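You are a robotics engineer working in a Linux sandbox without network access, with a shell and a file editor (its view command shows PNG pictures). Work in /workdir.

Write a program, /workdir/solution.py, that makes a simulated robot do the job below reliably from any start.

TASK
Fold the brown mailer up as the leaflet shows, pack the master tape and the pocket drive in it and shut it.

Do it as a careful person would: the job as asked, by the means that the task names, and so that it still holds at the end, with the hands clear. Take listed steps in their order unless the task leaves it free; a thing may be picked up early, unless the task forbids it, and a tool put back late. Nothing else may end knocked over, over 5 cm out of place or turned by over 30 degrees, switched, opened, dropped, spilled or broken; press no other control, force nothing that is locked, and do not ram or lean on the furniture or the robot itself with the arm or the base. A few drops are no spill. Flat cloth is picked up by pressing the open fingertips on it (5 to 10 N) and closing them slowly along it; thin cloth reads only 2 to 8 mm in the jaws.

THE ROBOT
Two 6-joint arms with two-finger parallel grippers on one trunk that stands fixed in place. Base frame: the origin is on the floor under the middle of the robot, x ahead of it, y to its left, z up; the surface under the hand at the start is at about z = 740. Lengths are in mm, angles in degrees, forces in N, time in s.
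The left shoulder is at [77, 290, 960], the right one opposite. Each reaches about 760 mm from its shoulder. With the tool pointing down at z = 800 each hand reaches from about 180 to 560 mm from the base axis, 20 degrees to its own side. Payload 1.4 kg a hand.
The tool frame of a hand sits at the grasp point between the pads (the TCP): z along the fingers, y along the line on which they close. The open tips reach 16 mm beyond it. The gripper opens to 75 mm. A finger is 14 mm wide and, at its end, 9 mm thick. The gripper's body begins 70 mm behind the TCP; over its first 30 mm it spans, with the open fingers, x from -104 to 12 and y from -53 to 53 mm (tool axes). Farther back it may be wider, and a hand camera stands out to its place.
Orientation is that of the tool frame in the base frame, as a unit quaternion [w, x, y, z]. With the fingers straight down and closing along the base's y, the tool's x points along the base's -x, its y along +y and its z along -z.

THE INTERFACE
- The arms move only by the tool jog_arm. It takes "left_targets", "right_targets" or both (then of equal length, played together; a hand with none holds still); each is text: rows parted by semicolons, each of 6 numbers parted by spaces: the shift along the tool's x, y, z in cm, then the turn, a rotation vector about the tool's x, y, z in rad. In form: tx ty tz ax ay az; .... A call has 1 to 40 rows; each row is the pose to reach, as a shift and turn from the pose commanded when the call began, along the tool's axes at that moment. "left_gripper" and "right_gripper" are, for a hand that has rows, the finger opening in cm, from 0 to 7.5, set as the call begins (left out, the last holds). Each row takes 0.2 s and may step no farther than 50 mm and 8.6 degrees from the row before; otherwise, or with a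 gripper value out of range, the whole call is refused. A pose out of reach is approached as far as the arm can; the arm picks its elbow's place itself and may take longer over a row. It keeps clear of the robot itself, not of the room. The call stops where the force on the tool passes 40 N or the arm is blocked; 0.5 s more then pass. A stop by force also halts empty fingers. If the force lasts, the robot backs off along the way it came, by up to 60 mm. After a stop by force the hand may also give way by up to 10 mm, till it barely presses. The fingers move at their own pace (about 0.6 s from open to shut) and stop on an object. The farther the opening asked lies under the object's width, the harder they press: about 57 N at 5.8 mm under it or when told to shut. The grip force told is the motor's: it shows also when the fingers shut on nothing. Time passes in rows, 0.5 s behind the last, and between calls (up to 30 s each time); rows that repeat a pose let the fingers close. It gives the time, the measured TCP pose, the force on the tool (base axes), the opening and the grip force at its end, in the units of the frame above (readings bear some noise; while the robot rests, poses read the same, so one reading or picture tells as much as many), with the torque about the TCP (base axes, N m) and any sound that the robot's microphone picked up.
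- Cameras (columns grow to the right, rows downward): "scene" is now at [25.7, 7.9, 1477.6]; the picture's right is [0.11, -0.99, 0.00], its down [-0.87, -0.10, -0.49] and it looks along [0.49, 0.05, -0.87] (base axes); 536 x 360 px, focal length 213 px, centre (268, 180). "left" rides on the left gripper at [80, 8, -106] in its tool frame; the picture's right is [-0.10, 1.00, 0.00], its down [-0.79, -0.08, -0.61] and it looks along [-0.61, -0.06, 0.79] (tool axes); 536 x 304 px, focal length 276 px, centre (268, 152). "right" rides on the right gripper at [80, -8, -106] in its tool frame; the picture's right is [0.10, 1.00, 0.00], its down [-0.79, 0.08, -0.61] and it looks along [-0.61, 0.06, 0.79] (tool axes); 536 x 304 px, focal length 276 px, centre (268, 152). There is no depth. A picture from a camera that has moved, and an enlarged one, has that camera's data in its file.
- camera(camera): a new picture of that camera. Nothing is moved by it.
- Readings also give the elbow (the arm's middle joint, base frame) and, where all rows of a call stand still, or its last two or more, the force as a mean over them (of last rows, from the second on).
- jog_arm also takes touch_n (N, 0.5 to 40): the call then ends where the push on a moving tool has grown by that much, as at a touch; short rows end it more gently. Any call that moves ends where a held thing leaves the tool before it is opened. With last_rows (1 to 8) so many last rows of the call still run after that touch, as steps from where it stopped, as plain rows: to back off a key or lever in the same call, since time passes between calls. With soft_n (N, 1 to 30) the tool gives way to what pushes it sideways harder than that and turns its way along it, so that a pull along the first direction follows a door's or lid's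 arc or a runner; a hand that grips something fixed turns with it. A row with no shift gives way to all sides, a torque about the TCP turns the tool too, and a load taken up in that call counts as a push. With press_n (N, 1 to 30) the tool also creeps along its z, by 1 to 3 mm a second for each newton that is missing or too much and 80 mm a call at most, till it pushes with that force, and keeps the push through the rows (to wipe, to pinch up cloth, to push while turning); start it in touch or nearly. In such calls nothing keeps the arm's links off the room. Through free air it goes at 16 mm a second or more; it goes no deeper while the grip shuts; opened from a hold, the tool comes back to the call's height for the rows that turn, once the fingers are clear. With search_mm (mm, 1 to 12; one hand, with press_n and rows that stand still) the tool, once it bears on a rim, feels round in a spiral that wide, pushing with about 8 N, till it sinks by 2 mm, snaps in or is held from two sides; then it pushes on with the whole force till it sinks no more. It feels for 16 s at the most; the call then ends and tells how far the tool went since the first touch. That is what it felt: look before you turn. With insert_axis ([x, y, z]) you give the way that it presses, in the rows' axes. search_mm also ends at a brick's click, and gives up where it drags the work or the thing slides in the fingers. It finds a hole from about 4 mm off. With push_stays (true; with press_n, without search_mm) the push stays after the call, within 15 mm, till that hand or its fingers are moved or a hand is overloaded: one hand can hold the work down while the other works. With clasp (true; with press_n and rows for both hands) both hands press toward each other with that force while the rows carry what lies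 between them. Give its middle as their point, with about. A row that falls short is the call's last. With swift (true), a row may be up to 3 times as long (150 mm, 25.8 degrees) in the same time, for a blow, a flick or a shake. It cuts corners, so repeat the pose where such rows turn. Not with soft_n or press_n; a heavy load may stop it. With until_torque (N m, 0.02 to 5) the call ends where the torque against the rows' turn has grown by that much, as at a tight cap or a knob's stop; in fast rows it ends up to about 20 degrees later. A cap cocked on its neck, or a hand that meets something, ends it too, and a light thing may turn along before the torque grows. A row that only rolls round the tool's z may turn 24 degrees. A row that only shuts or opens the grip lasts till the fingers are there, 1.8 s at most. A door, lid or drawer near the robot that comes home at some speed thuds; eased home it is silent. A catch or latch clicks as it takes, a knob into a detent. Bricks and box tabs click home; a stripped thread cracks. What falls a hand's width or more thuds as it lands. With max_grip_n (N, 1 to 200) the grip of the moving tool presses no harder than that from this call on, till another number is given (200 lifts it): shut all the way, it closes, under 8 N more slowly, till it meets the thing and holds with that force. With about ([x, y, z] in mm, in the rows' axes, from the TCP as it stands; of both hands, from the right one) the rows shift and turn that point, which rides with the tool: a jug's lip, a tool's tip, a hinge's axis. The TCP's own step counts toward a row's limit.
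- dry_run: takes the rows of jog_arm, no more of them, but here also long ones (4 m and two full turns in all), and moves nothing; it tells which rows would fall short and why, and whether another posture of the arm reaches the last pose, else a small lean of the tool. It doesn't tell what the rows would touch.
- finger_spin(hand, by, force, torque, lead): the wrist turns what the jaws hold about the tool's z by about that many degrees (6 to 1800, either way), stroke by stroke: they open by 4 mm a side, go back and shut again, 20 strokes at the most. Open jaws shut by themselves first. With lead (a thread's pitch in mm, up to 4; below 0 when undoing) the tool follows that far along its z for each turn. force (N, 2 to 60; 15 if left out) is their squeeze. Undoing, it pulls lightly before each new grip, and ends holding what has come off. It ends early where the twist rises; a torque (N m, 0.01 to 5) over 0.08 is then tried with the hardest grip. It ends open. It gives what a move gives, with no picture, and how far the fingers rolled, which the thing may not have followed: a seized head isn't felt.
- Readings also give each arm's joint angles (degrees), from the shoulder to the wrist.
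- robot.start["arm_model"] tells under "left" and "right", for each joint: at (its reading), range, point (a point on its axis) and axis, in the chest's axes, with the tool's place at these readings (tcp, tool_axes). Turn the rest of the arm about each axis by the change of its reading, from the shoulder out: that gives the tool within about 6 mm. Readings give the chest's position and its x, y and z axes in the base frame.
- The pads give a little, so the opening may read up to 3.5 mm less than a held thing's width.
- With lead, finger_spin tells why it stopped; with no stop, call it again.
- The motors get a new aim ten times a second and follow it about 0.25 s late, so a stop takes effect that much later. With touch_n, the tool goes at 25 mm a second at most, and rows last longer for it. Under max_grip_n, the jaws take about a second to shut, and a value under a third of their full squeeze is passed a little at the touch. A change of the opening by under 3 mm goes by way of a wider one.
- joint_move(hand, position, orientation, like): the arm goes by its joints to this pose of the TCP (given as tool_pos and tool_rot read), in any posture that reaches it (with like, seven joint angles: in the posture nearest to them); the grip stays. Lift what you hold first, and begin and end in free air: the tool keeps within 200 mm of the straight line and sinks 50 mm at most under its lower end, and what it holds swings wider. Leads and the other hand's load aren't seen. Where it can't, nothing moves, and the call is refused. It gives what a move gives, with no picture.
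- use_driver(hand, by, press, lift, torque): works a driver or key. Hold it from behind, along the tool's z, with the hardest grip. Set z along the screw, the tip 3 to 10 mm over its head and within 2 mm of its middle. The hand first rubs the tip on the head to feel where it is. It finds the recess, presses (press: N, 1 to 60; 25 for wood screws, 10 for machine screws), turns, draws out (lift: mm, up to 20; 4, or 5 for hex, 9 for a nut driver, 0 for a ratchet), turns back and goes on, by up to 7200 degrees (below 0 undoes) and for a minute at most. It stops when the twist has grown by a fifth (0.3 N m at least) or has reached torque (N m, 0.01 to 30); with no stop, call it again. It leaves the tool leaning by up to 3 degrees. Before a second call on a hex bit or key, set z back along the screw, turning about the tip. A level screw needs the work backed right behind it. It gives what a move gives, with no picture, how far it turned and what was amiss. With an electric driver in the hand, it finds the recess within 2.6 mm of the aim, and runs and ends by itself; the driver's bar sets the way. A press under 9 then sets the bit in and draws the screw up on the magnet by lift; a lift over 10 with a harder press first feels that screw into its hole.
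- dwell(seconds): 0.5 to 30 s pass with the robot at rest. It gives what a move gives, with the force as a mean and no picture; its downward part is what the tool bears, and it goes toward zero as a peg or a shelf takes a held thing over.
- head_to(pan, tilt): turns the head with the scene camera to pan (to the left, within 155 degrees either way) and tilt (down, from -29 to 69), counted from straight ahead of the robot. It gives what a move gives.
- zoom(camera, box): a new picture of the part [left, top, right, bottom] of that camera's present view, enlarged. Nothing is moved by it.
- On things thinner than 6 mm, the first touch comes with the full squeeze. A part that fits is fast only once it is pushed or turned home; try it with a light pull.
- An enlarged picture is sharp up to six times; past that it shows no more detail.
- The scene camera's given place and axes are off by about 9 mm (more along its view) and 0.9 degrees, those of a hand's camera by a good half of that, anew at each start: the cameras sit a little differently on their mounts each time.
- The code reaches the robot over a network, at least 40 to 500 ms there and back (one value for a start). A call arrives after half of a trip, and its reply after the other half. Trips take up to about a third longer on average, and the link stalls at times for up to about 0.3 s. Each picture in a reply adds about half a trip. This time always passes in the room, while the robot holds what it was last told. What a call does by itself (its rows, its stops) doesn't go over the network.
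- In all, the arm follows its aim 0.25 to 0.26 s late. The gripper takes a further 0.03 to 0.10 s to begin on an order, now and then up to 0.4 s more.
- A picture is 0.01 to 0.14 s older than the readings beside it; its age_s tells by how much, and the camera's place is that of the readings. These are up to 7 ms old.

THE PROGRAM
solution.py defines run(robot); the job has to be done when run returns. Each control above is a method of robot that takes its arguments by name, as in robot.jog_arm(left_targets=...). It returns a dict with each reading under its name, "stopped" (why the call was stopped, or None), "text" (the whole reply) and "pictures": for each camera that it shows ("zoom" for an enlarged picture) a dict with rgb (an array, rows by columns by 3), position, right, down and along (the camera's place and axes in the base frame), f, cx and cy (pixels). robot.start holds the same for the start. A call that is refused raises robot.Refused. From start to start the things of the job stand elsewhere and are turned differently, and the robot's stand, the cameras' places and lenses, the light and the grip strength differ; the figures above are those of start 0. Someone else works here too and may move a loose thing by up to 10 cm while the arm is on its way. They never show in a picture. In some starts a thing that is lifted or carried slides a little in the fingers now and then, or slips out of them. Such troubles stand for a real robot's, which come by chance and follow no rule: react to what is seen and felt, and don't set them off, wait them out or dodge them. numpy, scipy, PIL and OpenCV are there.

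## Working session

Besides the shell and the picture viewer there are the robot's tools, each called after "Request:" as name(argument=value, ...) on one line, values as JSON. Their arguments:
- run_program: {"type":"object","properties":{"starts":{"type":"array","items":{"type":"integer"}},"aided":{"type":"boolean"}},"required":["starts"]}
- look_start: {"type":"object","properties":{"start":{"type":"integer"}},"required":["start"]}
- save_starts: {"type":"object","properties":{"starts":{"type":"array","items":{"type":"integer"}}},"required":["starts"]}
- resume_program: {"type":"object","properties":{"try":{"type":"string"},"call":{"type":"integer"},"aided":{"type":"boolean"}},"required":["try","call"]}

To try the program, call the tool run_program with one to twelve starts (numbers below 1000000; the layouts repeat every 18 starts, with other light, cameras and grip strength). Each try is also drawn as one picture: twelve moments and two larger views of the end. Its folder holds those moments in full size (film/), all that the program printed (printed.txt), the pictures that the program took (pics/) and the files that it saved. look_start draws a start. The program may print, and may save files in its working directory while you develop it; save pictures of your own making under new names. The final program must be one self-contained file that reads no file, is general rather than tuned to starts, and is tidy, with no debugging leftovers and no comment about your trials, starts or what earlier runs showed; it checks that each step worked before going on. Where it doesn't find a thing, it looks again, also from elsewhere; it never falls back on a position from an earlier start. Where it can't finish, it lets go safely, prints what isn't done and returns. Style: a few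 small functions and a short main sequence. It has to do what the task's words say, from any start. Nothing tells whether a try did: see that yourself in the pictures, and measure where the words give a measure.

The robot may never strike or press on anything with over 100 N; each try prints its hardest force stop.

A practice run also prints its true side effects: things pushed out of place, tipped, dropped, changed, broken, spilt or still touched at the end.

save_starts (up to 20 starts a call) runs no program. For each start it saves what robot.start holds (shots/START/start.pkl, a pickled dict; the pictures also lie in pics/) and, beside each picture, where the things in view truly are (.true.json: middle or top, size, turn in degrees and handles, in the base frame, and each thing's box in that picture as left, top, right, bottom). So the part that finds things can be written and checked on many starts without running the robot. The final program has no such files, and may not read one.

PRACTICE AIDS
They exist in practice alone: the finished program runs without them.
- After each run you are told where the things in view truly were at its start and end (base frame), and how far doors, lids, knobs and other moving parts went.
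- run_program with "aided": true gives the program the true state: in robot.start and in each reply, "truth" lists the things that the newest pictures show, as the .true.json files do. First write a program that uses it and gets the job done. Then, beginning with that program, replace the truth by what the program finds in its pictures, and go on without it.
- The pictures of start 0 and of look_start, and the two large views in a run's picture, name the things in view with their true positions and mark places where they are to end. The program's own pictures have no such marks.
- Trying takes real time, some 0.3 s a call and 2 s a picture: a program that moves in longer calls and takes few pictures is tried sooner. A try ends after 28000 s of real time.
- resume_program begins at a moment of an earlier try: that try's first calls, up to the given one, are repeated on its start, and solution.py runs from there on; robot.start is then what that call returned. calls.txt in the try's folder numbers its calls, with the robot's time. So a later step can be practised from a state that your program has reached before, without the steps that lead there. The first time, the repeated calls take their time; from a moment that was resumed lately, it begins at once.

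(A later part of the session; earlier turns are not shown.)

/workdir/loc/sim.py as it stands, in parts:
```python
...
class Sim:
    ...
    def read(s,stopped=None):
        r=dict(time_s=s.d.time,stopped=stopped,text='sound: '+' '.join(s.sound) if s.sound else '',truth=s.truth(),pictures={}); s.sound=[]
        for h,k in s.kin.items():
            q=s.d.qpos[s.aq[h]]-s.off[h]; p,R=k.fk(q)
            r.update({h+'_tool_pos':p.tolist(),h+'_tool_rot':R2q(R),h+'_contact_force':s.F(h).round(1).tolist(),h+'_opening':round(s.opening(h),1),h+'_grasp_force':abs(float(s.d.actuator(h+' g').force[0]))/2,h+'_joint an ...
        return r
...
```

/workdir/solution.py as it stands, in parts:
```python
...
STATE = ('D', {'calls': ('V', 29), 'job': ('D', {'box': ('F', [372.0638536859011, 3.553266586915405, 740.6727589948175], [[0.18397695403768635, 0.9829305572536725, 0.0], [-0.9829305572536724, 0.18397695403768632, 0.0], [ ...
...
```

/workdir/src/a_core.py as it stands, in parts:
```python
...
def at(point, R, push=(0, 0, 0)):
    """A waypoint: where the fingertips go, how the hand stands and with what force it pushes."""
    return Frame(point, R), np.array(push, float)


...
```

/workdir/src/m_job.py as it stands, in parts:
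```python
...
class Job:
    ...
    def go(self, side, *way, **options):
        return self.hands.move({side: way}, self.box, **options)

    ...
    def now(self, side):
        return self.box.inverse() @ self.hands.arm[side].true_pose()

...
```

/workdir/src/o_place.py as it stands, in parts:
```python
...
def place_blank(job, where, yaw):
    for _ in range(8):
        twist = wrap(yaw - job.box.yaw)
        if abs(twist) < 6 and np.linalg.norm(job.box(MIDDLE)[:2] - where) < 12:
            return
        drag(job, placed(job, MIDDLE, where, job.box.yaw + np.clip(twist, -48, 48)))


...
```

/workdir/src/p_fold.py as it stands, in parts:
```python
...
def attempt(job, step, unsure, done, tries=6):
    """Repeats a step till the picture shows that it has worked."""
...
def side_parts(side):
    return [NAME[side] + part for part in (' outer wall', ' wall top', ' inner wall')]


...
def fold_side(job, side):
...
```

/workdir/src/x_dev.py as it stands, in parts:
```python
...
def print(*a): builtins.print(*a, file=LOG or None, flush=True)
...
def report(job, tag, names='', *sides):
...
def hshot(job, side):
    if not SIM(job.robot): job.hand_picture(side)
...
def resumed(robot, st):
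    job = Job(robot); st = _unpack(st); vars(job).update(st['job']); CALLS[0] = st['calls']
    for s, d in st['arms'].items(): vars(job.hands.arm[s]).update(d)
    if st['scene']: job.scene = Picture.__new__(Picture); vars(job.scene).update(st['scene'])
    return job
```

```bash
cd /workdir; cat src/c_see.py src/m_job.py
```

```text
class Picture:
    """A camera's picture and the camera's place as it is told."""

    def __init__(self, data):
        self.rgb = np.float32(data['rgb'])
        axes = np.array([data['right'], data['down'], data['along']], float).T
        self.camera = Frame(data['position'], Rotation.from_matrix(axes).as_matrix())
        self.f, self.centre = data['f'], vec(data['cx'], data['cy']) - .5
        self.free = np.ones(self.rgb.shape[:2], np.float32)  # 0 where the robot is in the way
        self.slopes = {}
        self.tan = np.log(np.maximum(self.rgb[..., 0] - .6 * self.rgb[..., 2], 0) + 25)

    def project(self, points):
        """The pixels of points that are given in the camera's frame."""
        return self.centre + self.f * points[..., :2] / np.maximum(points[..., 2:], 10)

    def seen(self, frames):
        return [self.camera.inverse() @ frame for frame in frames]

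    def block(self, hulls):
        """Marks what lies behind these parts of the robot as hidden."""
        for points in map(self.camera.inverse(), hulls):
            if points[:, 2].min() > 15:
                cv2.fillConvexPoly(self.free, cv2.convexHull(np.int32(self.project(points))), 0)

    def on_plane(self, pixels, height):
        """Where the rays through these pixels meet a level plane."""
        rays = np.insert((pixels - self.centre) / self.f, 2, 1, axis=-1) @ self.camera.R.T
        return self.camera.p + rays * (height - self.camera.p[2]) / rays[..., 2:]

    def contrast(self, pixels, normals, blur):
        """How strongly the card's colour falls off at the pixels, along the normals."""
        if blur not in self.slopes:
            smooth = cv2.GaussianBlur(self.tan, (0, 0), blur)
            self.slopes[blur] = [cv2.Sobel(smooth, -1, *order) * self.free * blur / 3.2 for order in ((1, 0), (0, 1))]
        dx, dy = (sample(slope, pixels) for slope in self.slopes[blur])
        across, along = -dx * normals[..., 0] - dy * normals[..., 1], dx * normals[..., 1] - dy * normals[..., 0]
        return np.tanh(np.maximum(across - np.abs(along), 0) / .4)


def sample(image, pixels):
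    flat = np.float32(pixels).reshape(len(pixels), -1, 2)
    return cv2.remap(image, flat, None, cv2.INTER_LINEAR).reshape(pixels.shape[:-1])


def nudge(values):
    """The frame for a shift in mm and a turn in degrees."""
    return Frame(values[:3], turn(np.radians(values[3:6])))


class Edges:
    """The points on the mailer's edges that a camera should see. The frames take the panels into the camera's frame."""

    def __init__(self, picture, frames):
        self.picture = picture
        eyes = np.array([frame.inverse().p for frame in frames])[EDGE_PANEL] - EDGE_POINT
        eyes /= np.linalg.norm(eyes, axis=1)[:, None]
        face, rim = 1.5 * np.sign(eyes[:, 2:]) * Z, (eyes * EDGE_NORMAL).sum(axis=1) > .3
        self.panel = np.r_[EDGE_PANEL, EDGE_PANEL[rim]]
        self.point = np.r_[EDGE_POINT + face, (EDGE_POINT - face)[rim]]
        outward = np.r_[EDGE_NORMAL, face[rim] / 1.5]
        points = self.place(frames)
        pixels = picture.project(points)
        along, out = (picture.project(self.place(frames, step)) - pixels
                      for step in (np.cross(np.r_[EDGE_NORMAL, EDGE_NORMAL[rim]], Z), outward))
        self.normal = along[:, ::-1] * (1, -1) / (np.linalg.norm(along, axis=1)[:, None] + 1e-9)
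        self.normal *= np.sign((self.normal * out).sum(axis=1))[:, None]
        self.keep((points[:, 2] > 40) & (sample(picture.free, pixels) > .5) & ~hidden(points, np.zeros(3), frames)
                  & (np.linalg.norm(along, axis=1) * points[:, 2] > .35 * picture.f))

    def keep(self, chosen):
        self.panel, self.point, self.normal = self.panel[chosen], self.point[chosen], self.normal[chosen]

    def place(self, frames, step=0):
        R, p = np.array([f.R for f in frames]), np.array([f.p for f in frames])
        return np.einsum('nij,nj->ni', R[self.panel], self.point + step) + p[self.panel]

    def pixels(self, frames):
        return self.picture.project(self.place(frames))

    def score(self, frames, shifts, blur):
        """For each point and each shift of it in the picture, how well it lies on an edge."""
        return self.picture.contrast(self.pixels(frames)[:, None] + shifts, self.normal[:, None], blur)

    def match(self, frames, reach):
        """Looks for the edges in the picture, across their run."""
        steps = np.linspace(-reach, reach, 49)
        score = self.score(frames, steps[:, None] * self.normal[:, None], max(.8, reach / 8))
        best = (score * (1 - .4 * (steps / reach) ** 2)).argmax(axis=1)
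        self.found = self.pixels(frames) + steps[best, None] * self.normal
        self.weight = score[np.arange(len(best)), best] * (np.abs(steps[best]) < reach)

    def misses(self, frames):
        return ((self.pixels(frames) - self.found) * self.normal).sum(axis=1) * self.weight


def adjust(misses, values, spread, tolerance, trust=None):
    """Robust least squares, where each value is thought to lie within its spread of zero."""
    for _ in range(5):
        miss = misses(values)
        J = np.array([(misses(values + step) - miss) / .01 for step in np.eye(len(values)) * .01]).T
        weight = .3 / (1 + (miss / tolerance) ** 2) ** 2 / (trust or tolerance) ** 2
        values = values - np.linalg.solve(J.T * weight @ J + np.diag(spread ** -2.), J.T * weight @ miss + values / spread ** 2)
    return values


def fit(picture, frames_for, values, spread, reaches):
    """Changes the values till the model lies on the picture's edges. Gives them, and the edges."""
    for reach in reaches:
        edges = Edges(picture, frames_for(values))
        if len(edges.panel) < 20:
            raise Failed('the mailer is out of sight')
        edges.match(frames_for(values), reach)
        values = adjust(lambda v: edges.misses(frames_for(v)), values, spread, reach / 3)
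    return values, edges


def aim_camera(picture, frames, reach=44):
    """The turn of the camera, in degrees, that roughly lays the model on the picture."""
    shifts = np.mgrid[-reach:reach + 1:2, -reach:reach + 1:2].reshape(2, -1).T
    best = (-1, None)
    for roll in range(-6, 7, 2):
        rolled = [Frame(R=turn(Z, roll)) @ frame for frame in frames]
        score = Edges(picture, rolled).score(rolled, shifts, 3).sum(axis=0)
        u, v = np.degrees(shifts[score.argmax()] / picture.f) * .85
        best = max(best, (score.max(), (-v, u, roll)))
    return best[1]


def find_blank(picture, table):
    """The frame of the flat blank, from a search of the whole table."""
    grid = np.mgrid[50:800:4, -450:550:4].transpose(1, 2, 0)
    pixels = picture.project(picture.camera.inverse()(np.insert(grid, 2, table + 3, axis=2)))
    smooth = cv2.GaussianBlur(sample(picture.tan, pixels), (0, 0), 1.2)
    free = cv2.erode(sample(picture.free, pixels), np.ones((5, 5)))
    slope = np.array([cv2.Sobel(smooth, -1, *order) * free for order in ((0, 1), (1, 0))])
    slope /= np.linalg.norm(slope, axis=0) + .4
    best = (-np.inf,)
    for yaw in range(0, 360, 3):
        kernel = np.zeros((2, 141, 141), np.float32)
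        rows, columns, _ = np.int32(EDGE_POINT @ turn(Z, yaw).T / 4 + 70.5).T
        for axis in (0, 1):
            np.add.at(kernel[axis], (rows, columns), -EDGE_NORMAL @ turn(Z, yaw)[axis])
        score = sum(cv2.filter2D(slope[axis], -1, kernel[axis], borderType=cv2.BORDER_CONSTANT) for axis in (0, 1))
        best = max(best, (score.max(), *grid.reshape(-1, 2)[score.argmax()], yaw))
    return Frame((*best[1:3], table), turn(Z, best[3]))


def find_fingertips(pictures, guesses):
    """The pixels of the fingertips: the top of what is dark in all the pictures, near each guess."""
    bright = np.max([p.rgb.sum(axis=2) / np.median(p.rgb.sum(axis=2)) for p in pictures], axis=0)
    tips = []
    for u, v in np.int32(guesses) - 28:
        window = cv2.resize(bright[v:v + 56, u:u + 56], None, fx=4, fy=4)
        rows, columns = np.nonzero(window < np.percentile(window, (3, 70)).mean())
        tips.append((u + (columns[rows <= rows.min() + 6].mean() + .5) / 4 - .5, v + rows.min() / 4 - .5))
    return np.array(tips)


SHOULDER_PLATE = vec(100, 0, 850) + CUBE * (78, 400, 3)


class Job:
    """The robot, and what it knows of the mailer."""

    def __init__(self, robot):
        self.robot = robot
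        self.hands = Hands(robot)
        self.box = Frame((380, 0, 740), turn(Z, -90))
        self.angle = dict.fromkeys(list(PANELS)[1:], 0.)
        self.gripping = set()  # the hands that grip the mailer
        self.scene = None  # the latest whole picture of the scene camera
        self.scene_mount = Frame()  # from where that camera is told to sit to where it does
        self.views = {side: [] for side in NAME}  # the hands' views of the flat blank

    def go(self, side, *way, **options):
        return self.hands.move({side: way}, self.box, **options)

    def both(self, ways, **options):
        return self.hands.move(ways, self.box, **options)

    def now(self, side):
        return self.box.inverse() @ self.hands.arm[side].true_pose()

    def scene_picture(self, around=None):
        """A picture of the whole scene, or one enlarged to show these points."""
        if around is None:
            picture = self.scene = Picture(self.hands.note(self.robot.camera(camera='scene'))['pictures']['scene'])
        else:
            pixels, size = self.scene.project(self.scene.camera.inverse()(around)), vec(536, 360)
            half = size * np.clip(((pixels.max(axis=0) - pixels.min(axis=0)) / size).max(), 1 / 6, 1) / 2
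            middle = np.clip((pixels.max(axis=0) + pixels.min(axis=0)) / 2, half, size - half)
            reply = self.robot.zoom(camera='scene', box=np.r_[middle - half, middle + half].tolist())
            picture = Picture(self.hands.note(reply)['pictures']['zoom'])
        picture.camera = picture.camera @ self.scene_mount
        picture.block([SHOULDER_PLATE, *self.hands.arm[1].parts(), *self.hands.arm[-1].parts()])
        return picture

    def hand_picture(self, side):
        arm = self.hands.arm[side]
        picture = Picture(self.hands.note(self.robot.camera(camera=arm.name))['pictures'][arm.name])
        picture.camera = arm.true_pose() @ arm.pose.inverse() @ picture.camera @ arm.mount
        picture.block(arm.fingers() + self.hands.arm[-side].parts())
        return picture

    def panels(self, box=None, angle=None):
        return [(box or self.box) @ frame for frame in panel_frames(angle or self.angle).values()]

    def close_up(self, margin=25, changes=({},)):
        """An enlarged picture of the mailer, wide enough for it with each of these changes of its angles."""
        points = [frame(np.insert(panel[3], 2, 0, axis=1)) for change in changes
                  for frame, panel in zip(self.panels(angle={**self.angle, **change}), PANELS.values())]
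        return self.scene_picture((np.concatenate(points)[:, None] + CUBE * (margin, margin, 0)).reshape(-1, 3))


def shifted(box, values):
    """The mailer's frame after a slide and a turn on the table."""
    return box @ Frame((values[0], values[1], 0), turn(Z, values[2]))


def look_for_blank(job):
    """Finds the flat blank anywhere on the table, and gives the close-up of it."""
    job.box = find_blank(job.scene_picture(), job.box.p[2])
    picture = job.close_up()
    values, edges = fit(picture, lambda v: picture.seen(job.panels(shifted(job.box, v))), np.zeros(3), vec(20, 20, 5), (14, 8, 4, 2))
    job.box = shifted(job.box, values)
    if (edges.weight > .25).mean() < .4:
        raise Failed('the flat mailer is not to be seen')
    return picture


VIEWS = [((40, -20, 130), 15, 0, 0), ((20, 0, 80), 35, 0, 0), ((40, -20, 90), 25, 0, 75), ((70, -60, 90), 0, 25, 30), ((90, -70, 80), 0, -12, -15)]


def view_blank(job, side):
    """Notes where a hand's camera truly is, by its picture of the flat blank."""
    arm, picture = job.hands.arm[side], job.hand_picture(side)
    frames = picture.seen(job.panels())
    try:
        values = vec(0, 0, 0, *aim_camera(picture, frames))
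        values, edges = fit(picture, lambda v: [nudge(v) @ f for f in frames], values, vec(15, 15, 15, 5, 5, 5), (20, 14, 10, 6, 3, 2))
    except Failed:
        return
    told = arm.true_pose().inverse() @ picture.camera @ arm.mount.inverse()
    found = (edges.weight > .25)
    say('view', side, len(found), found.mean().round(2), values)
    if found.sum() > 70 and found.mean() > .55:
        job.views[side].append((picture, arm.q - FLEX * arm.trail(), told, job.box.inverse() @ picture.camera @ nudge(values).inverse()))


def calibrate(job):
    """Finds the errors of both arms' joints and of all three cameras' mounts from the views of the blank."""
    apex = vec(4.7, 39.9, 0) * [(1, 1, 1), (1, -1, 1)]
    tips = {}
    for side, views in job.views.items():
        if len(views) < 3:
            raise Failed('the %s hand does not see the mailer' % NAME[side])
        picture, _, told, _ = views[0]
        tips[side] = find_fingertips([view[0] for view in views], picture.project(told.inverse()(apex)))

    def misses(values):
        box, rows = shifted(Frame(values[3] * Z) @ job.box, values), []
        for side, own in zip(NAME, values[4:].reshape(2, -1)):
            offset, mount, shift = np.split(own, (6, 12))
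            for picture, q, told, seen in job.views[side]:
                hand_by_eye = box @ seen @ (told @ nudge(mount)).inverse()
                gap = (Frame(shift) @ job.hands.arm[side].links(q + np.radians(offset))[0]).inverse() @ hand_by_eye
                rows += [gap.p, 3 * np.degrees(rotvec(gap.R))]
            rows += list(2 * (picture.project((told @ nudge(mount)).inverse()(apex)) - tips[side]))
        return np.concatenate(rows)

    values, spread = np.zeros(34), np.r_[15, 15, 1.5, 2, [.6, .5, .6, 3, 2, 2, 4, 4, 6, .35, .35, .35, 12, 12, 5] * 2]
    for tolerance in (30, 8, 3):
        values = adjust(misses, values, spread, tolerance, .6)
    say('calibrated', values, 'rms', np.sqrt(np.mean(misses(values) ** 2)).round(2))
    for side, own in zip(NAME, values[4:].reshape(2, -1)):
        arm = job.hands.arm[side]
        arm.offset, arm.mount, arm.shift = np.radians(own[:6]), nudge(own[6:12]), own[12:]
        arm.aim = arm.true_pose()
    return shifted(Frame(values[3] * Z) @ job.box, values)


def learn_errors(job):
    """Shows the flat blank to both hands' cameras, and sets the arms and the scene camera right by it."""
    before = job.box
    stand = Frame(np.clip(job.box(MIDDLE), (320, -60, 0), (400, 110, 2000)), turn(Z, -90))
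    job.views = {side: [] for side in NAME}
    for side in NAME:
        for point, *stance in VIEWS:
            job.hands.move({side: [at(vec(*point) * (side, 1, 1), hand(side, *stance))] * 3}, stand, speed=200, grip=75)
            view_blank(job, side)
        make_way(job, side)
    picture = look_for_blank(job)
    if before.gap(job.box)[0] > 3:
        return False
    frames, true_box = picture.seen(job.panels()), calibrate(job)
    edges = Edges(picture, frames)
    edges.match(frames, 2)
    job.box = true_box
    frames = picture.seen(job.panels())
    values = np.zeros(6)
    for tolerance in (30, 5, 1):
        values = adjust(lambda v: edges.misses([nudge(v) @ f for f in frames]), values, vec(7, 7, 10, .7, .7, .7), tolerance)
    job.scene_mount = job.scene_mount @ nudge(values).inverse()
    say('scene', values)
    return True


def make_way(job, *sides):
    """Takes hands out of the scene camera's sight of the table."""
    job.hands.move({side: [at((side * 270, -70, 190), hand(side, out=20, roll=30))] for side in sides},
                   Frame((380, 0, job.box.p[2]), turn(Z, -90)), speed=220)
    job.hands.recover()


def family(names):
    """The numbers of these panels and of all that hang on them."""
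    names = set(names)
    for name, panel in PANELS.items():
        if panel[0] in names:
            names.add(name)
    return [i for i, name in enumerate(PANELS) if name in names]


def search_place(job, picture, unsure, reach):
    """Slides and turns the model on the table till the panels whose angles are known lie on the picture."""
    slides = np.mgrid[-reach:reach + 1:4, -reach:reach + 1:4].reshape(2, -1).T
    best = (-1,)
    for yaw in np.arange(-(reach // 8), reach // 8 + 1) * 3:
        frames = [picture.seen(job.panels(shifted(job.box, (*slide, yaw)))) for slide in ((0, 0), (1, 0), (0, 1))]
        edges = Edges(picture, frames[0])
        edges.keep(~np.isin(edges.panel, family(unsure)))
        drift = np.stack([edges.pixels(f) - edges.pixels(frames[0]) for f in frames[1:]], axis=1)
        score = edges.score(frames[0], slides @ drift, 2.5).sum(axis=0)
        best = max(best, (score.max(), *slides[score.argmax()], yaw))
    job.box = shifted(job.box, best[1:])


def search_angle(job, picture, name, angles, unsure):
    """Tries the angles for one crease and keeps the one that suits the picture best."""
    def merit(angle):
        frames = picture.seen(job.panels(angle={**job.angle, name: angle}))
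        edges = Edges(picture, frames)
        edges.keep(~np.isin(edges.panel, family(unsure)))
        return (edges.score(frames, np.linspace(-2, 2, 3)[:, None] * edges.normal[:, None], 1.2).max(axis=1) - .15).sum()
    job.angle[name] = max(angles, key=merit)


def look(job, unsure=None, reach=24):
    """Measures the mailer's place and all its angles. Unsure gives a range for those that may have changed much."""
    unsure = unsure or {}
    picture = job.close_up(reach + 20, [{name: ends[i] for name, ends in unsure.items()} for i in (0, 1)])
    search_place(job, picture, unsure, reach)
    for i, (name, (low, high)) in enumerate(unsure.items()):
        search_angle(job, picture, name, np.arange(low, high + 1, 2 if name == 'back wall' else 4), list(unsure)[i + 1:])
    names, start = list(job.angle), vec(*job.angle.values())

    def frames_for(values):
        return picture.seen(job.panels(shifted(job.box, values), dict(zip(names, start + values[3:]))))
    spread = np.r_[4, 4, 2, np.where(np.abs(start) > 3, 5., 1.5)]
    values, edges = fit(picture, frames_for, np.zeros(len(spread)), spread, (8, 5, 3))
    job.box, job.angle = shifted(job.box, values), dict(zip(names, start + values[3:]))
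    job.fit = (edges.weight > .25).mean()
    looked(job, picture)
    if job.fit < .45 and reach < 100:
        look(job, unsure, 112)
```

```bash
cd /workdir; cat src/o_place.py src/p_fold.py src/x_dev.py; cat dev/m10.py dev/m11.py dev/m12.py dev/mk.sh dev/log.sh
```

```text
MIDDLE = vec(0, 45, 0)  # the flat blank lies within 230 mm of this point
SLIDING = .42  # friction of card on the table


def placed(job, point, where, yaw):
    """The mailer's frame with this point of it at this place."""
    R = turn(Z, yaw)
    return Frame(vec(*where, job.box.p[2]) - R @ (point * vec(1, 1, 0)), R)


def slide(job, sides, goal, force, extra=1.):
    """Takes the mailer to the goal with hands that press on it or grip it."""
    grasps, start, twist = {side: job.now(side) for side in sides}, job.box, wrap(goal.yaw - job.box.yaw)
    pivot = np.mean([grasp.p for grasp in grasps.values()], axis=0)
    poses = [placed(job, pivot, (start(pivot) + share * (goal(pivot) - start(pivot)))[:2], start.yaw + share * twist)
             for share in np.linspace(0, extra, 9)]
    ways = {}
    for side, grasp in grasps.items():
        path = [pose @ grasp for pose in poses]
        heading = np.gradient([step.p for step in path], axis=0)
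        heading /= np.linalg.norm(heading, axis=1)[:, None] + .3
        ways[side] = [(path[0], -force * Z)] + [(step, force * (SLIDING * h - Z)) for step, h in zip(path, heading)]
    job.hands.move(ways, speed=90)
    job.box = goal


def drag_spots(job, halfway):
    """For each hand, a spot well inside the flat blank and far out on its own side."""
    inside = cv2.erode(np.uint8(LABELS >= 0), np.ones((57, 57)))[::20, ::20]
    spots = np.insert(np.argwhere(inside)[:, ::-1] * 10. - GRID, 2, 0, axis=1)
    ahead, left, _ = (halfway(spots) - (370, halfway(MIDDLE)[1], 0)).T
    return {side: spots[np.argmin(np.abs(left + side * 125) + np.maximum(np.abs(ahead) - 15, 0) * .8)] for side in NAME}


def drag(job, goal):
    """Presses the fingertips of both hands on the flat blank, and slides and turns it."""
    halfway = job.box.toward(goal, .5)
    spots = drag_spots(job, halfway)
    R = {side: turn(Z, -90 - halfway.yaw) @ hand(side, out=28, roll=65) for side in NAME}
    job.both({side: [at(spots[side] + 75 * Z, R[side]), at(spots[side] + 18 * Z, R[side])] for side in NAME}, speed=220, grip=0)
    job.both({side: [at(spots[side] + 2 * Z, R[side])] for side in NAME}, speed=50)
    slide(job, NAME, goal, 6, 1.1)
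    report(job, 'dragged', '', 1, -1)
    lift_off(job, *NAME)
    make_way(job, *NAME)
    look(job, reach=48)


def place_blank(job, where, yaw):
    for _ in range(8):
        twist = wrap(yaw - job.box.yaw)
        if abs(twist) < 6 and np.linalg.norm(job.box(MIDDLE)[:2] - where) < 12:
            return
        drag(job, placed(job, MIDDLE, where, job.box.yaw + np.clip(twist, -48, 48)))


def place_tray(job, where, yaw=-90):
    """Moves the mailer by its front wall."""
    for _ in range(3):
        if abs(wrap(job.box.yaw - yaw)) < 5 and np.linalg.norm(job.box.p[:2] - where) < 12:
            return
        grip_front(job, -1, 28, 10, 0)
        slide(job, [-1], placed(job, np.zeros(3), where, yaw), 0)
        report(job, 'carried', '', -1)
        lift_off(job, -1)
        make_way(job, -1)
        look(job)


def hold(job, side, point, R, push=(0, 0, -18), grip=0):
    """Presses fingertips on the card."""
    point = vec(*point, 5)
    job.go(side, at(point + 85 * Z, R), at(point + 14 * Z, R), speed=220, grip=grip)
    job.go(side, at(point - 4 * Z, R), speed=60)
    job.go(side, at(job.now(side).p, R, push))


def grip_front(job, side, x=48, out=30, force=16):
    """Grips the front wall from above and presses the mailer on the table by it."""
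    wall = panel_frames(job.angle)['front wall']
    R, up = turn(X, 90 - job.angle['front wall']) @ hand(side, out=out, roll=90), wall.R @ -Y
    point = wall((side * x, -85, 0))
    job.go(side, at(point + 90 * up, R), at(point + 45 * up, R), speed=220, grip=36)
    job.go(side, at(point, R), speed=80)
    job.gripping.add(side)
    job.go(side, *[at(point, R)] * 3, grip=0)
    job.go(side, at(job.now(side).p, R, -force * (up + side * X / 8)))


def lift_off(job, *sides, height=110):
    for side in job.gripping & set(sides):
        job.go(side, at(job.now(side).p, job.now(side).R))
        job.go(side, *[at(job.now(side).p, job.now(side).R)] * 2, grip=30)
        job.gripping.remove(side)
    now = {side: job.now(side) for side in sides}
    job.both({side: [at(pose.p, pose.R), at(pose(-max(0, height - pose.p[2]) * Z), pose.R)] for side, pose in now.items()}, speed=200)


def attempt(job, step, unsure, done, tries=6):
    """Repeats a step till the picture shows that it has worked."""
    for _ in range(tries):
        if done():
            return
        try:
            step(job)
        except Failed as trouble:
            report(job, 'FAILED %s' % trouble, '', 1, -1)
        lift_off(job, *NAME)
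        make_way(job, *NAME)
        report(job, 'away')
        look(job, unsure)
    if not done():
        raise Failed('the %s did not fold' % ' and the '.join(unsure))


class Flap:
    """A wall of the mailer, and the point of an edge by which a hand raises it."""

    def __init__(self, name, side, pivot, edge, moment):
        self.name, self.side = name, side
        self.pivot = vec(*pivot, 1.5)
        self.radius = np.linalg.norm(vec(*edge, 1.5) - self.pivot)
        self.out = (vec(*edge, 1.5) - self.pivot) / self.radius
        self.force = moment / self.radius

    def along(self, angle):
        return self.out * cos(angle) + Z * sin(angle)

    def normal(self, angle):
        return Z * cos(angle) - self.out * sin(angle)

    def edge(self, angle):
        return self.pivot + self.radius * self.along(angle)

    def behind(self, angle, overlap):
        """Where the fingertips are when they lie against the flap, so far below its edge."""
        point = self.edge(angle) - overlap * self.along(max(angle, 90)) + 8 * self.out
        return np.maximum(point, (-np.inf, -np.inf, 3))


def break_crease(job, flap, R, top, squeeze, slant=(0, 0, 0)):
    """Slides the shut fingers over the table against the edge of a flat wall and lifts it by friction."""
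    side, out = flap.side, flap.out
    beside = flap.edge(0) + 12 * out + 3 * Z
    job.go(side, at(beside + 70 * Z, R), at(beside + 10 * Z, R), speed=220, grip=0)
    job.go(side, at(beside - 6 * Z, R), at(beside - 6 * Z, R, -3.5 * Z), speed=40)
    start = job.now(side).p - 4 * out
    job.go(side, *[at(start, R, -share * min(squeeze[1][0], 7.5) * (out + slant) - 3.5 * Z) for share in np.linspace(.3, 1, 8)])
    offset = job.now(side).p - flap.edge(0)
    report(job, 'touch', ini(flap.name), side, -side)
    if abs(offset @ out - 7) > 9:
        raise Failed('the fingers missed the edge of the ' + flap.name)
    way = [at(flap.edge(a) + offset, R, flap.force * min(1, a / 8) * flap.normal(a) - np.interp(a, *squeeze) * (flap.along(a) + slant))
           for a in (0, 3, *np.arange(top, 6, -10)[::-1])]
    job.go(side, *way, speed=flap.radius * .8)
    report(job, 'lift', ini(flap.name), side, -side)
    job.go(side, at(job.now(side).p + 8 * out, R), at(flap.edge(top / 2) + 25 * out + 12 * Z, R), speed=150)


def push_over(job, flap, R, top, overlap, seconds, last=1):
    """Gets behind a wall that has begun to rise, pushes it on to the top angle and holds it there."""
    side, start = flap.side, job.angle[flap.name]
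    first = flap.behind(start, overlap) + 14 * flap.out
    job.go(side, at(first + 10 * flap.out + (overlap + 20) * Z, R), at(first, R), speed=220, grip=0)
    way = [at(flap.behind(a, overlap), R, flap.force * np.interp(a, [start, start + 12], [0, 1])
              * (np.interp(a, [start, start * 1.5 + 25], [0, 1]) * flap.normal(a) - np.interp(a, [35, 50, 80], [.8, .6, 0]) * flap.along(a)))
           for a in np.linspace(start, top, 14)]
    job.go(side, *way, at(flap.behind(top, overlap), R, last * flap.force * flap.normal(top)), speed=flap.radius)
    job.hands.note(job.robot.dwell(seconds=seconds))
    report(job, 'over', ini(flap.name) + ' l llw', side, -side)
    job.go(side, *[at(flap.behind(a, overlap), R) for a in np.linspace(top - 10, 65, 6)], at(flap.behind(62, -25), R), speed=200)
    report(job, 'rest', ini(flap.name) + ' l llw', side, -side)


def raise_front(job):
    flap = Flap('front wall', 1, (26, -51.5), (26, -112.3), 265)
    if job.angle[flap.name] < 8:
        hold(job, -1, (0, 22), hand(-1, near=-33, roll=90), (0, -4, -18))
        break_crease(job, flap, hand(1, roll=-90), 50, ([15, 50], [8, 7.5]))
    else:
        hold(job, -1, (-10, 62), hand(-1, near=-33, roll=90), (0, -3, -15))
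        push_over(job, flap, hand(1, near=15, roll=-90), 142, 13, 6, 1.6)


def raise_back(job):
    """The half-raised lid outweighs the floor and tips it, so its angle is measured with the floor held down."""
    flap = Flap('back wall', -1, (-92, 51.5), (-92, 199), 265)
    if job.angle[flap.name] < 35:
        hold(job, 1, (-20, 5), hand(1, out=30, roll=60), (0, 3, -18))
        look(job, {flap.name: (0, 40)})
        if job.angle[flap.name] < 6:
            break_crease(job, flap, hand(-1, roll=71), 55, ([15, 50], [8, 5]), -.3 * X)
            make_way(job, -1)
            look(job, {flap.name: (0, 40)})
        lift_off(job, 1)
    if job.angle[flap.name] >= 6:
        hold(job, 1, (140, 0), hand(1, out=25, roll=0), (0, 0, -18))
        push_over(job, flap, hand(-1, out=36, roll=85), 146, 18, 8, 1.3)


EAR_STANCES = {'back': ([0, 60, 100], [(42, -10, -25), (45, 10, -30), (45, 28, -30)]),
               'front': ([0, 60, 130], [(40, 18, 100), (45, 15, 90), (45, 8, 80)])}


def fold_ear(job, side, end):
    """Pushes an ear round low down, so that its wall stays upright."""
    name, toward = '%s %s ear' % (NAME[side], end), 1 if end == 'back' else -1

    def behind(angle, gap=10, radius=36, force=0):
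        frame = panel_frames({**job.angle, name: angle})[name]
        knots, stances = EAR_STANCES[end]
        R = hand(side, *(np.interp(angle, knots, column) for column in zip(*stances)))
        return at(frame((side * (80 + radius), toward * 65, -gap)), R, force * frame.R @ Z)
    start = job.angle[name]
    first = behind(start, 22, 85)[0]
    job.go(side, at(first.p + 70 * Z, first.R), at(first.p, first.R), behind(start, 22), speed=200, grip=0)
    job.go(side, *[behind(a, force=np.interp(a - start, [0, 15], [0, 3])) for a in np.linspace(start, 146, 14)], speed=45)
    job.hands.note(job.robot.dwell(seconds=3))
    report(job, 'ear', ini(name) + ' fw bw', side, -side); hshot(job, side)
    last = behind(146)[0]
    job.go(side, behind(125), behind(110), at(behind(110)[0].p + (side * 45, 0, 70), last.R), speed=150)
    report(job, 'rest', ini(name) + ' fw bw', side, -side)


def fold_ears(job, side):
    grip_front(job, -side)
    report(job, 'grip', 'fw', -side)
    for end in ('back', 'front'):
        if job.angle['%s %s ear' % (NAME[side], end)] < 68:
            fold_ear(job, side, end)


def by_inner_finger(side, point, R, opening, push=(0, 0, 0)):
    """The waypoint that puts the middle of the inner finger's tip on a point."""
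    return at(point + R @ (0, -side * (opening / 2 + 4), 4), R, push)


def side_parts(side):
    return [NAME[side] + part for part in (' outer wall', ' wall top', ' inner wall')]


def strip_frame(side, outer, bend):
    return panel_frames(dict(zip(side_parts(side), (outer, bend / 2, bend / 2))))[side_parts(side)[2]]


def roll_over(job, side):
    """Pushes a half-raised side flap up, over the ears and down with one finger, while the other comes to lie outside."""
    out, opening, overlap = side * X, 62, 20
    names = ' '.join(map(ini, side_parts(side)))

    def behind(outer, bend, across=0., along=0., gap=5):
        frame, slope = strip_frame(side, outer, bend), outer + bend
        lean, near = np.interp(slope, [60, 130, 180, 240], [0, 15, 15, 0]), np.interp(slope, [40, 100], [0, 30])
        u = turn(-side * Y, max(slope, 90 - lean))
        point = frame((side * 209.5, np.interp(slope, [40, 120], [-20, 0]), -1.5)) - u @ (overlap * out + gap * Z)
        return by_inner_finger(side, np.maximum(point, (-np.inf, -np.inf, 8)), hand(side, lean, near), opening, frame.R @ (across * Z - along * out))
    outer, top, inner = (job.angle[name] for name in side_parts(side))
    bend, first = top + inner, behind(outer, top + inner, gap=20)[0]
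    job.go(side, at(first.p + 10 * out + 60 * Z, first.R), at(first.p, first.R), speed=220, grip=opening)
    steps = [(o, bend + np.interp(o - outer, [0, 20], [0, 22]), np.interp(o - outer, [0, 15], [.5, 1.7]), np.interp(o + bend, [30, 70], [2, 0]))
             for o in np.linspace(outer, 90, 7)]
    steps += [(90, b, 3.3, np.interp(b, [90, 130], [0, -2])) for b in np.linspace(min(bend + 22, 130), 152, 9)[1:]]
    for i, step in enumerate(steps):
        job.go(side, behind(*step), speed=70)
        report(job, 'roll %d %d' % step[:2], names, side)
        if i in (6, 10, 14): hshot(job, -side)


def squeeze_home(job, side):
    names = ' '.join(map(ini, side_parts(side)))
    R = hand(side, 0, 30)
    for gap in (48, 34, 22, 14, 0):
        job.go(side, *[by_inner_finger(side, vec(side * min(58 + (62 - gap) / 4, 69), 0, 22), R, gap, -2 * Z)] * 2, grip=gap)
        report(job, 'shut%d clicks %d' % (gap, job.hands.clicks), names + ' fw bw', side)
        if gap in (34, 0): hshot(job, side); hshot(job, -side)
    job.go(side, *[at(job.now(side).p, R)] * 2, grip=34)
    report(job, 'open', names + ' fw bw', side)


def fold_side(job, side):
    names = side_parts(side)
    if job.angle['front wall'] > 50: grip_front(job, -side, 42, 35)
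    else: hold(job, -side, (-side * 45, -10), hand(-side, out=35, roll=90))

    def end_height():
        return panel_frames(job.angle)[names[2]]((side * 209.5, 0, 0))[2]
    if end_height() < 15:
        break_crease(job, Flap(names[0], side, (side * 83.3, -27), (side * 209.5, -27), 160), hand(side), 55, ([3, 15], [6, 3]))
        make_way(job, side)
        look(job, dict.fromkeys(names[:2], (0, 50)))
    if end_height() >= 15:
        roll_over(job, side)
        lift_off(job, -side)
        squeeze_home(job, side)


# ---- development helpers (truth based)
import pickle
np.set_printoptions(precision=1, suppress=True, linewidth=200)
TRUTH, MARGIN, MARKS, CALLS = {}, {}, {}, [0]
def SIM(r): return type(r).__name__ == 'Sim'
import builtins
def print(*a): builtins.print(*a, file=LOG or None, flush=True)
LOG = None
def say(*a): print(*a)
def ini(n): return ''.join(w[0] for w in n.split())
_note = Hands.note
def _dev_note(self, reply):
    CALLS[0] += 1
    for t in TRUTH.values(): t['old'] = 1
    for t in reply.get('truth') or []:
        TRUTH[t['name'].replace('brown mailer ', '')] = dict(t)
    self.last = reply if 'time_s' in reply else getattr(self, 'last', {})
    if reply.get('stopped'): print('STOPPED', reply['stopped'])
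    for line in reply['text'].split('\n'):
        if not line.startswith(('time_s', 'left_', 'right_', 'chest', 'head pan', 'stops so', 'stopped', 'picture', 'left joints allow', 'right joints allow')) and line.strip() and not reply.get('pictures'): print('  TEXT#%d' % CALLS[0], line[:330])
    return _note(self, reply)
Hands.note = _dev_note
def _dev_check(self, arm, q, miss):
    m = np.degrees(np.minimum(q - arm.limits[0], arm.limits[1] - q))
    if miss > 1 or m.min() < 3: MARGIN[arm.name] = (round(miss), np.degrees(q).round().tolist())
Hands.check = _dev_check
_loaded = Arm.loaded
def _dev_loaded(self, pose, push, q):
    out = _loaded(self, pose, push, q); t = np.degrees(self.forward(out[1])[1][:3].T @ push / 1000 / STIFFNESS)
    if np.abs(t).max() > 13.5: MARGIN['trail ' + self.name] = max(MARGIN.get('trail ' + self.name, 0), round(np.abs(t).max(), 1))
    return out
Arm.loaded = _dev_loaded
def tru(k):
    for n, t in TRUTH.items():
        if ini(n) == k and 'now' in t: return '%.0f%s' % (t['now'], '?' if 'old' in t else '')
    return '-'
def report(job, tag, names='', *sides):
    m = TRUTH.get('brown mailer'); r = job.robot
    s = '%-9s #%d t=%.0f ' % (tag, CALLS[0], job.hands.last.get('time_s', 0))
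    if m: s += 'box %s %.0f/%s%s ' % (np.round(m['centre']).astype(int), m['yaw'], m['tilt'], '?' if 'old' in m else '')
    s += ' '.join('%s=%s' % (k, tru(k)) for k in names.split())
    for side in sides:
        a = job.hands.arm[side]; s += ' %s %s F %s op %.1f' % (a.name[0].upper(), job.now(side).p, job.box.R.T @ a.force(), a.opening)
    if MARGIN: s += ' LIMIT %s' % MARGIN; MARGIN.clear()
    if SIM(r):
        if getattr(r, 'guard', (99,))[0] < 25: s += ' GUARD %.0f %s' % r.guard
        r.guard = (99, '')
        if r.hits: s += ' HITS ' + ', '.join('%s|%s %.0f' % (*k, v) for k, v in r.hits.items()); r.hits = {}
        if getattr(r, 'near', 0): s += ' NEAR ' + ' '.join('%s|%s' % k + ('' if k[0][2:] == 'f' else ':%.0f' % v) for k, v in sorted(r.near.items())); r.near = {}
        if getattr(r, 'showc', 0): s += ' C ' + ', '.join('%s|%s %.1f' % (*k, v) for k, v in r.contacts().items())
        if getattr(r, 'auto', 0): r.snap(tag)
    if not (SIM(r) and getattr(r, 'quiet', 0)): print(s)
def looked(job, picture=None):
    m = TRUTH.get('brown mailer')
    s = 'look      #%d fit %.2f box %s %.1f' % (CALLS[0], job.fit, job.box.p, job.box.yaw)
    if m: s += ' err %s %.1f tilt %s' % (job.box.p[:2] - m['centre'][:2], wrap(job.box.yaw - m['yaw']), m['tilt'])
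    if not (SIM(job.robot) and getattr(job.robot, 'quiet', 0)): print(s, ' '.join('%s=%.0f(%s)' % (ini(n), a, tru(ini(n))) for n, a in job.angle.items() if abs(a) > 4))
    if picture is not None:
        frames = picture.seen(job.panels()); im = np.uint8(picture.rgb[..., ::-1] * (.8 + .2 * picture.free[..., None]))
        for u, v in Edges(picture, frames).pixels(frames): im[int(round(v)) % 360, int(round(u)) % 536] = (0, 255, 0)
        cv2.imwrite('look%03d.png' % CALLS[0], im)
        pickle.dump((picture.rgb.astype(np.uint8), picture.free.astype(np.uint8), picture.camera.p, picture.camera.R, picture.f, picture.centre, job.box.p, job.box.R, job.angle, {k: dict(v) for k, v in TRUTH.items()}), open('look%03d.pkl' % CALLS[0], 'wb'))
_hinit = Hands.__init__
def _dev_init(self, robot):
    robot.start.setdefault('arm_model', MODEL)
    robot.start.setdefault('chest position', [0, 0, 960]); robot.start.setdefault('chest axes', np.eye(3))
    global LOG
    if not SIM(robot): LOG = open('log.txt', 'w')
    _hinit(self, robot); self.last = robot.start
Hands.__init__ = _dev_init
def shot(job, point=(0, 0, 30), rad=150):
    if not SIM(job.robot): job.scene_picture(job.box(vec(*point) + CUBE * (rad, rad, 0)))
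def hshot(job, side):
    if not SIM(job.robot): job.hand_picture(side)
def _pack(v): return ('F', v.p.tolist(), v.R.tolist()) if isinstance(v, Frame) else ('A', v.tolist()) if isinstance(v, np.ndarray) else ('D', {k: _pack(x) for k, x in v.items()}) if isinstance(v, dict) else ('V', float(v) if isinstance(v, np.floating) else v)
def _unpack(v): return Frame(*v[1:]) if v[0] == 'F' else np.array(v[1]) if v[0] == 'A' else {k: _unpack(x) for k, x in v[1].items()} if v[0] == 'D' else v[1]
def state(job):
    return _pack(dict(calls=CALLS[0], job={k: v for k, v in vars(job).items() if k not in ('robot', 'hands', 'scene', 'views', 'gripping')},
                      scene=job.scene and dict(camera=job.scene.camera, f=job.scene.f, centre=job.scene.centre),
                      arms={s: {k: getattr(a, k) for k in ('sent', 'aim', 'push', 'offset', 'shift', 'mount')} for s, a in job.hands.arm.items()}))
def mark(job, name):
    if SIM(job.robot): pickle.dump((job.robot.save(), state(job)), open(f'/workdir/loc/{name}.pkl', 'wb')); return
    MARKS[name] = state(job); pickle.dump(MARKS, open('marks.pkl', 'wb')); print('MARK', name, CALLS[0])
def resumed(robot, st):
    job = Job(robot); st = _unpack(st); vars(job).update(st['job']); CALLS[0] = st['calls']
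    for s, d in st['arms'].items(): vars(job.hands.arm[s]).update(d)
    if st['scene']: job.scene = Picture.__new__(Picture); vars(job.scene).update(st['scene'])
    return job
def start_up(robot):
    if STATE: return resumed(robot, STATE)
    if SIM(robot): return resume(robot, os.environ['M']) if 'M' in os.environ else fresh(robot)
    job = Job(robot)
    job.hands.note(robot.head_to(pan=0, tilt=62))
    make_way(job, 1, -1)
    look_for_blank(job)
    learn_errors(job)
    look(job); mark(job, 'cal')
    return job
def run(robot):
    job = start_up(robot)
    if job.angle['front wall'] < 5: place_blank(job, (390, 40), -47)
    attempt(job, raise_front, {'front wall': (0, 100)}, lambda: job.angle['front wall'] > 77); mark(job, 'front')
    attempt(job, raise_back, {'back wall': (0, 100)}, lambda: job.angle['back wall'] > 76); mark(job, 'back')
    place_tray(job, (375, 0)); mark(job, 'square')
    for side in NAME:
        ears = {'%s %s ear' % (NAME[side], end): (0, 110) for end in ('back', 'front')}
        attempt(job, lambda job: fold_ears(job, side), ears, lambda: min(job.angle[n] for n in ears) > 68, 2); mark(job, 'ears' + NAME[side])
def run(robot):
    global SQUEEZE
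    job = resumed(robot, STATE)
    place_blank(job, (425, 0), -90)
    for side, SQUEEZE in ((1, 4), (-1, 3)):
        parts = {NAME[side] + part: (0, 110) for part in (' outer wall', ' wall top', ' inner wall')}
        try: attempt(job, lambda job: roll_side(job, side), parts, lambda: min(job.angle[n] for n in parts) > 70, 1)
        except Failed as e: print(e)
def run(robot):
    job = resume(robot, 'earsleft'); robot.preset(bw=(135, 70), row=(42,), rwt=(42,), low=(42,), lwt=(42,)); robot.rest[robot.H.index('back wall')] = np.radians(72); look(job)
    for side in (1, -1):
        parts = dict.fromkeys(side_parts(side), (0, 110))
        attempt(job, lambda job: fold_side(job, side), parts, lambda: min(job.angle[n] for n in parts) > 70, 1); mark(job, 'side' + NAME[side])
#!/bin/bash
# usage: dev/mk.sh main.py [RUN MARK]  (development build with truth helpers; STATE = the mark of that run)
cd /workdir; (cat src/a_core.py src/b_model.py src/c_see.py dev/model.py src/m_job.py src/x_dev.py src/o_*.py src/p_*.py
if [ -n "$2" ]; then python3 -c "
import pickle,glob,sys
f=sorted(glob.glob('runs/$2*/marks.pkl'))[-1]; s=pickle.load(open(f,'rb'))['$3']; print('STATE =',repr(s)); print('resume',f,s[1]['calls'][1],file=sys.stderr)"; else echo "STATE = None"; fi
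cat "$1") > solution.py
#!/bin/bash
# usage: dev/log.sh RUN [grep -v pattern] [width]
for d in /workdir/runs/$1*; do echo "== $(basename $d)"; grep -Ev "^(view|calibrated|scene|away|MARK${2:+|$2})" $d/log.txt | sed -E 's/ +/ /g; s/\[ /[/g; s/box \[([0-9]+ -?[0-9]+) [0-9]+\]/[\1]/; s/ op -?0\.[0-9]//g; s/([0-9])\.[0-9]?([] ])/\1\2/g' | cut -c1-${3:-200}; done
```

View /workdir/pics/s.png

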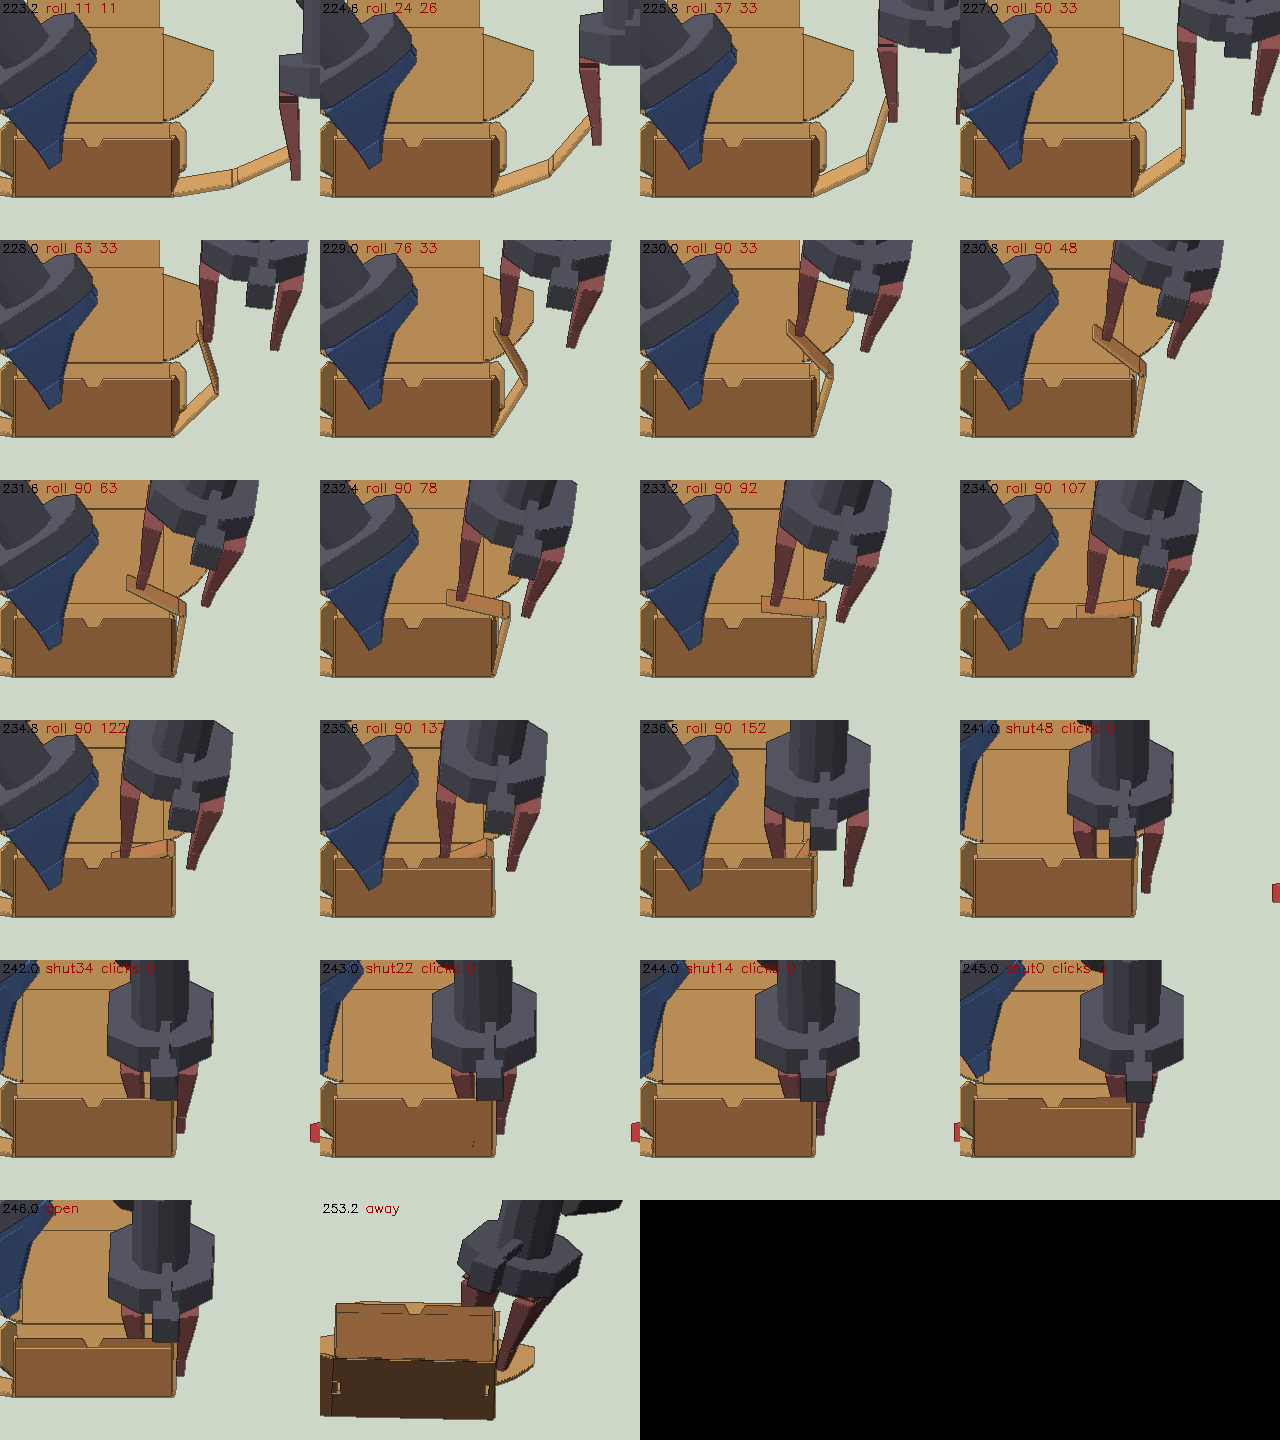

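```bash
cd /workdir; cat > dev/m11.py <<'EOF'
def run(robot):
    job = resumed(robot, STATE)
    place_blank(job, (425, 0), -90)
    side = -1
    parts = dict.fromkeys(side_parts(side), (0, 110))
    try: attempt(job, lambda job: fold_side(job, side), parts, lambda: min(job.angle[n] for n in parts) > 70, 2)
    except Failed as e: print(e)
EOF
python3 - <<'EOF'
import re
p='/workdir/src/p_fold.py'; s=open(p).read()
s=s.replace("""    job.go(side, *[at(job.now(side).p, R)] * 2, grip=34)
    report(job, 'open', names + ' fw bw', side)""","""    job.go(side, *[at(job.now(side).p, R)] * 4, grip=62)
    report(job, 'open', names + ' fw bw', side); hshot(job, side)""")
open(p,'w').write(s)
EOF
dev/mk.sh dev/m11.py 023 cal; ls runs | tail -5
```

```text
034_start30
034_start48
035_start12
036_start12
037_start12resume runs/023_start12/marks.pkl 29
```

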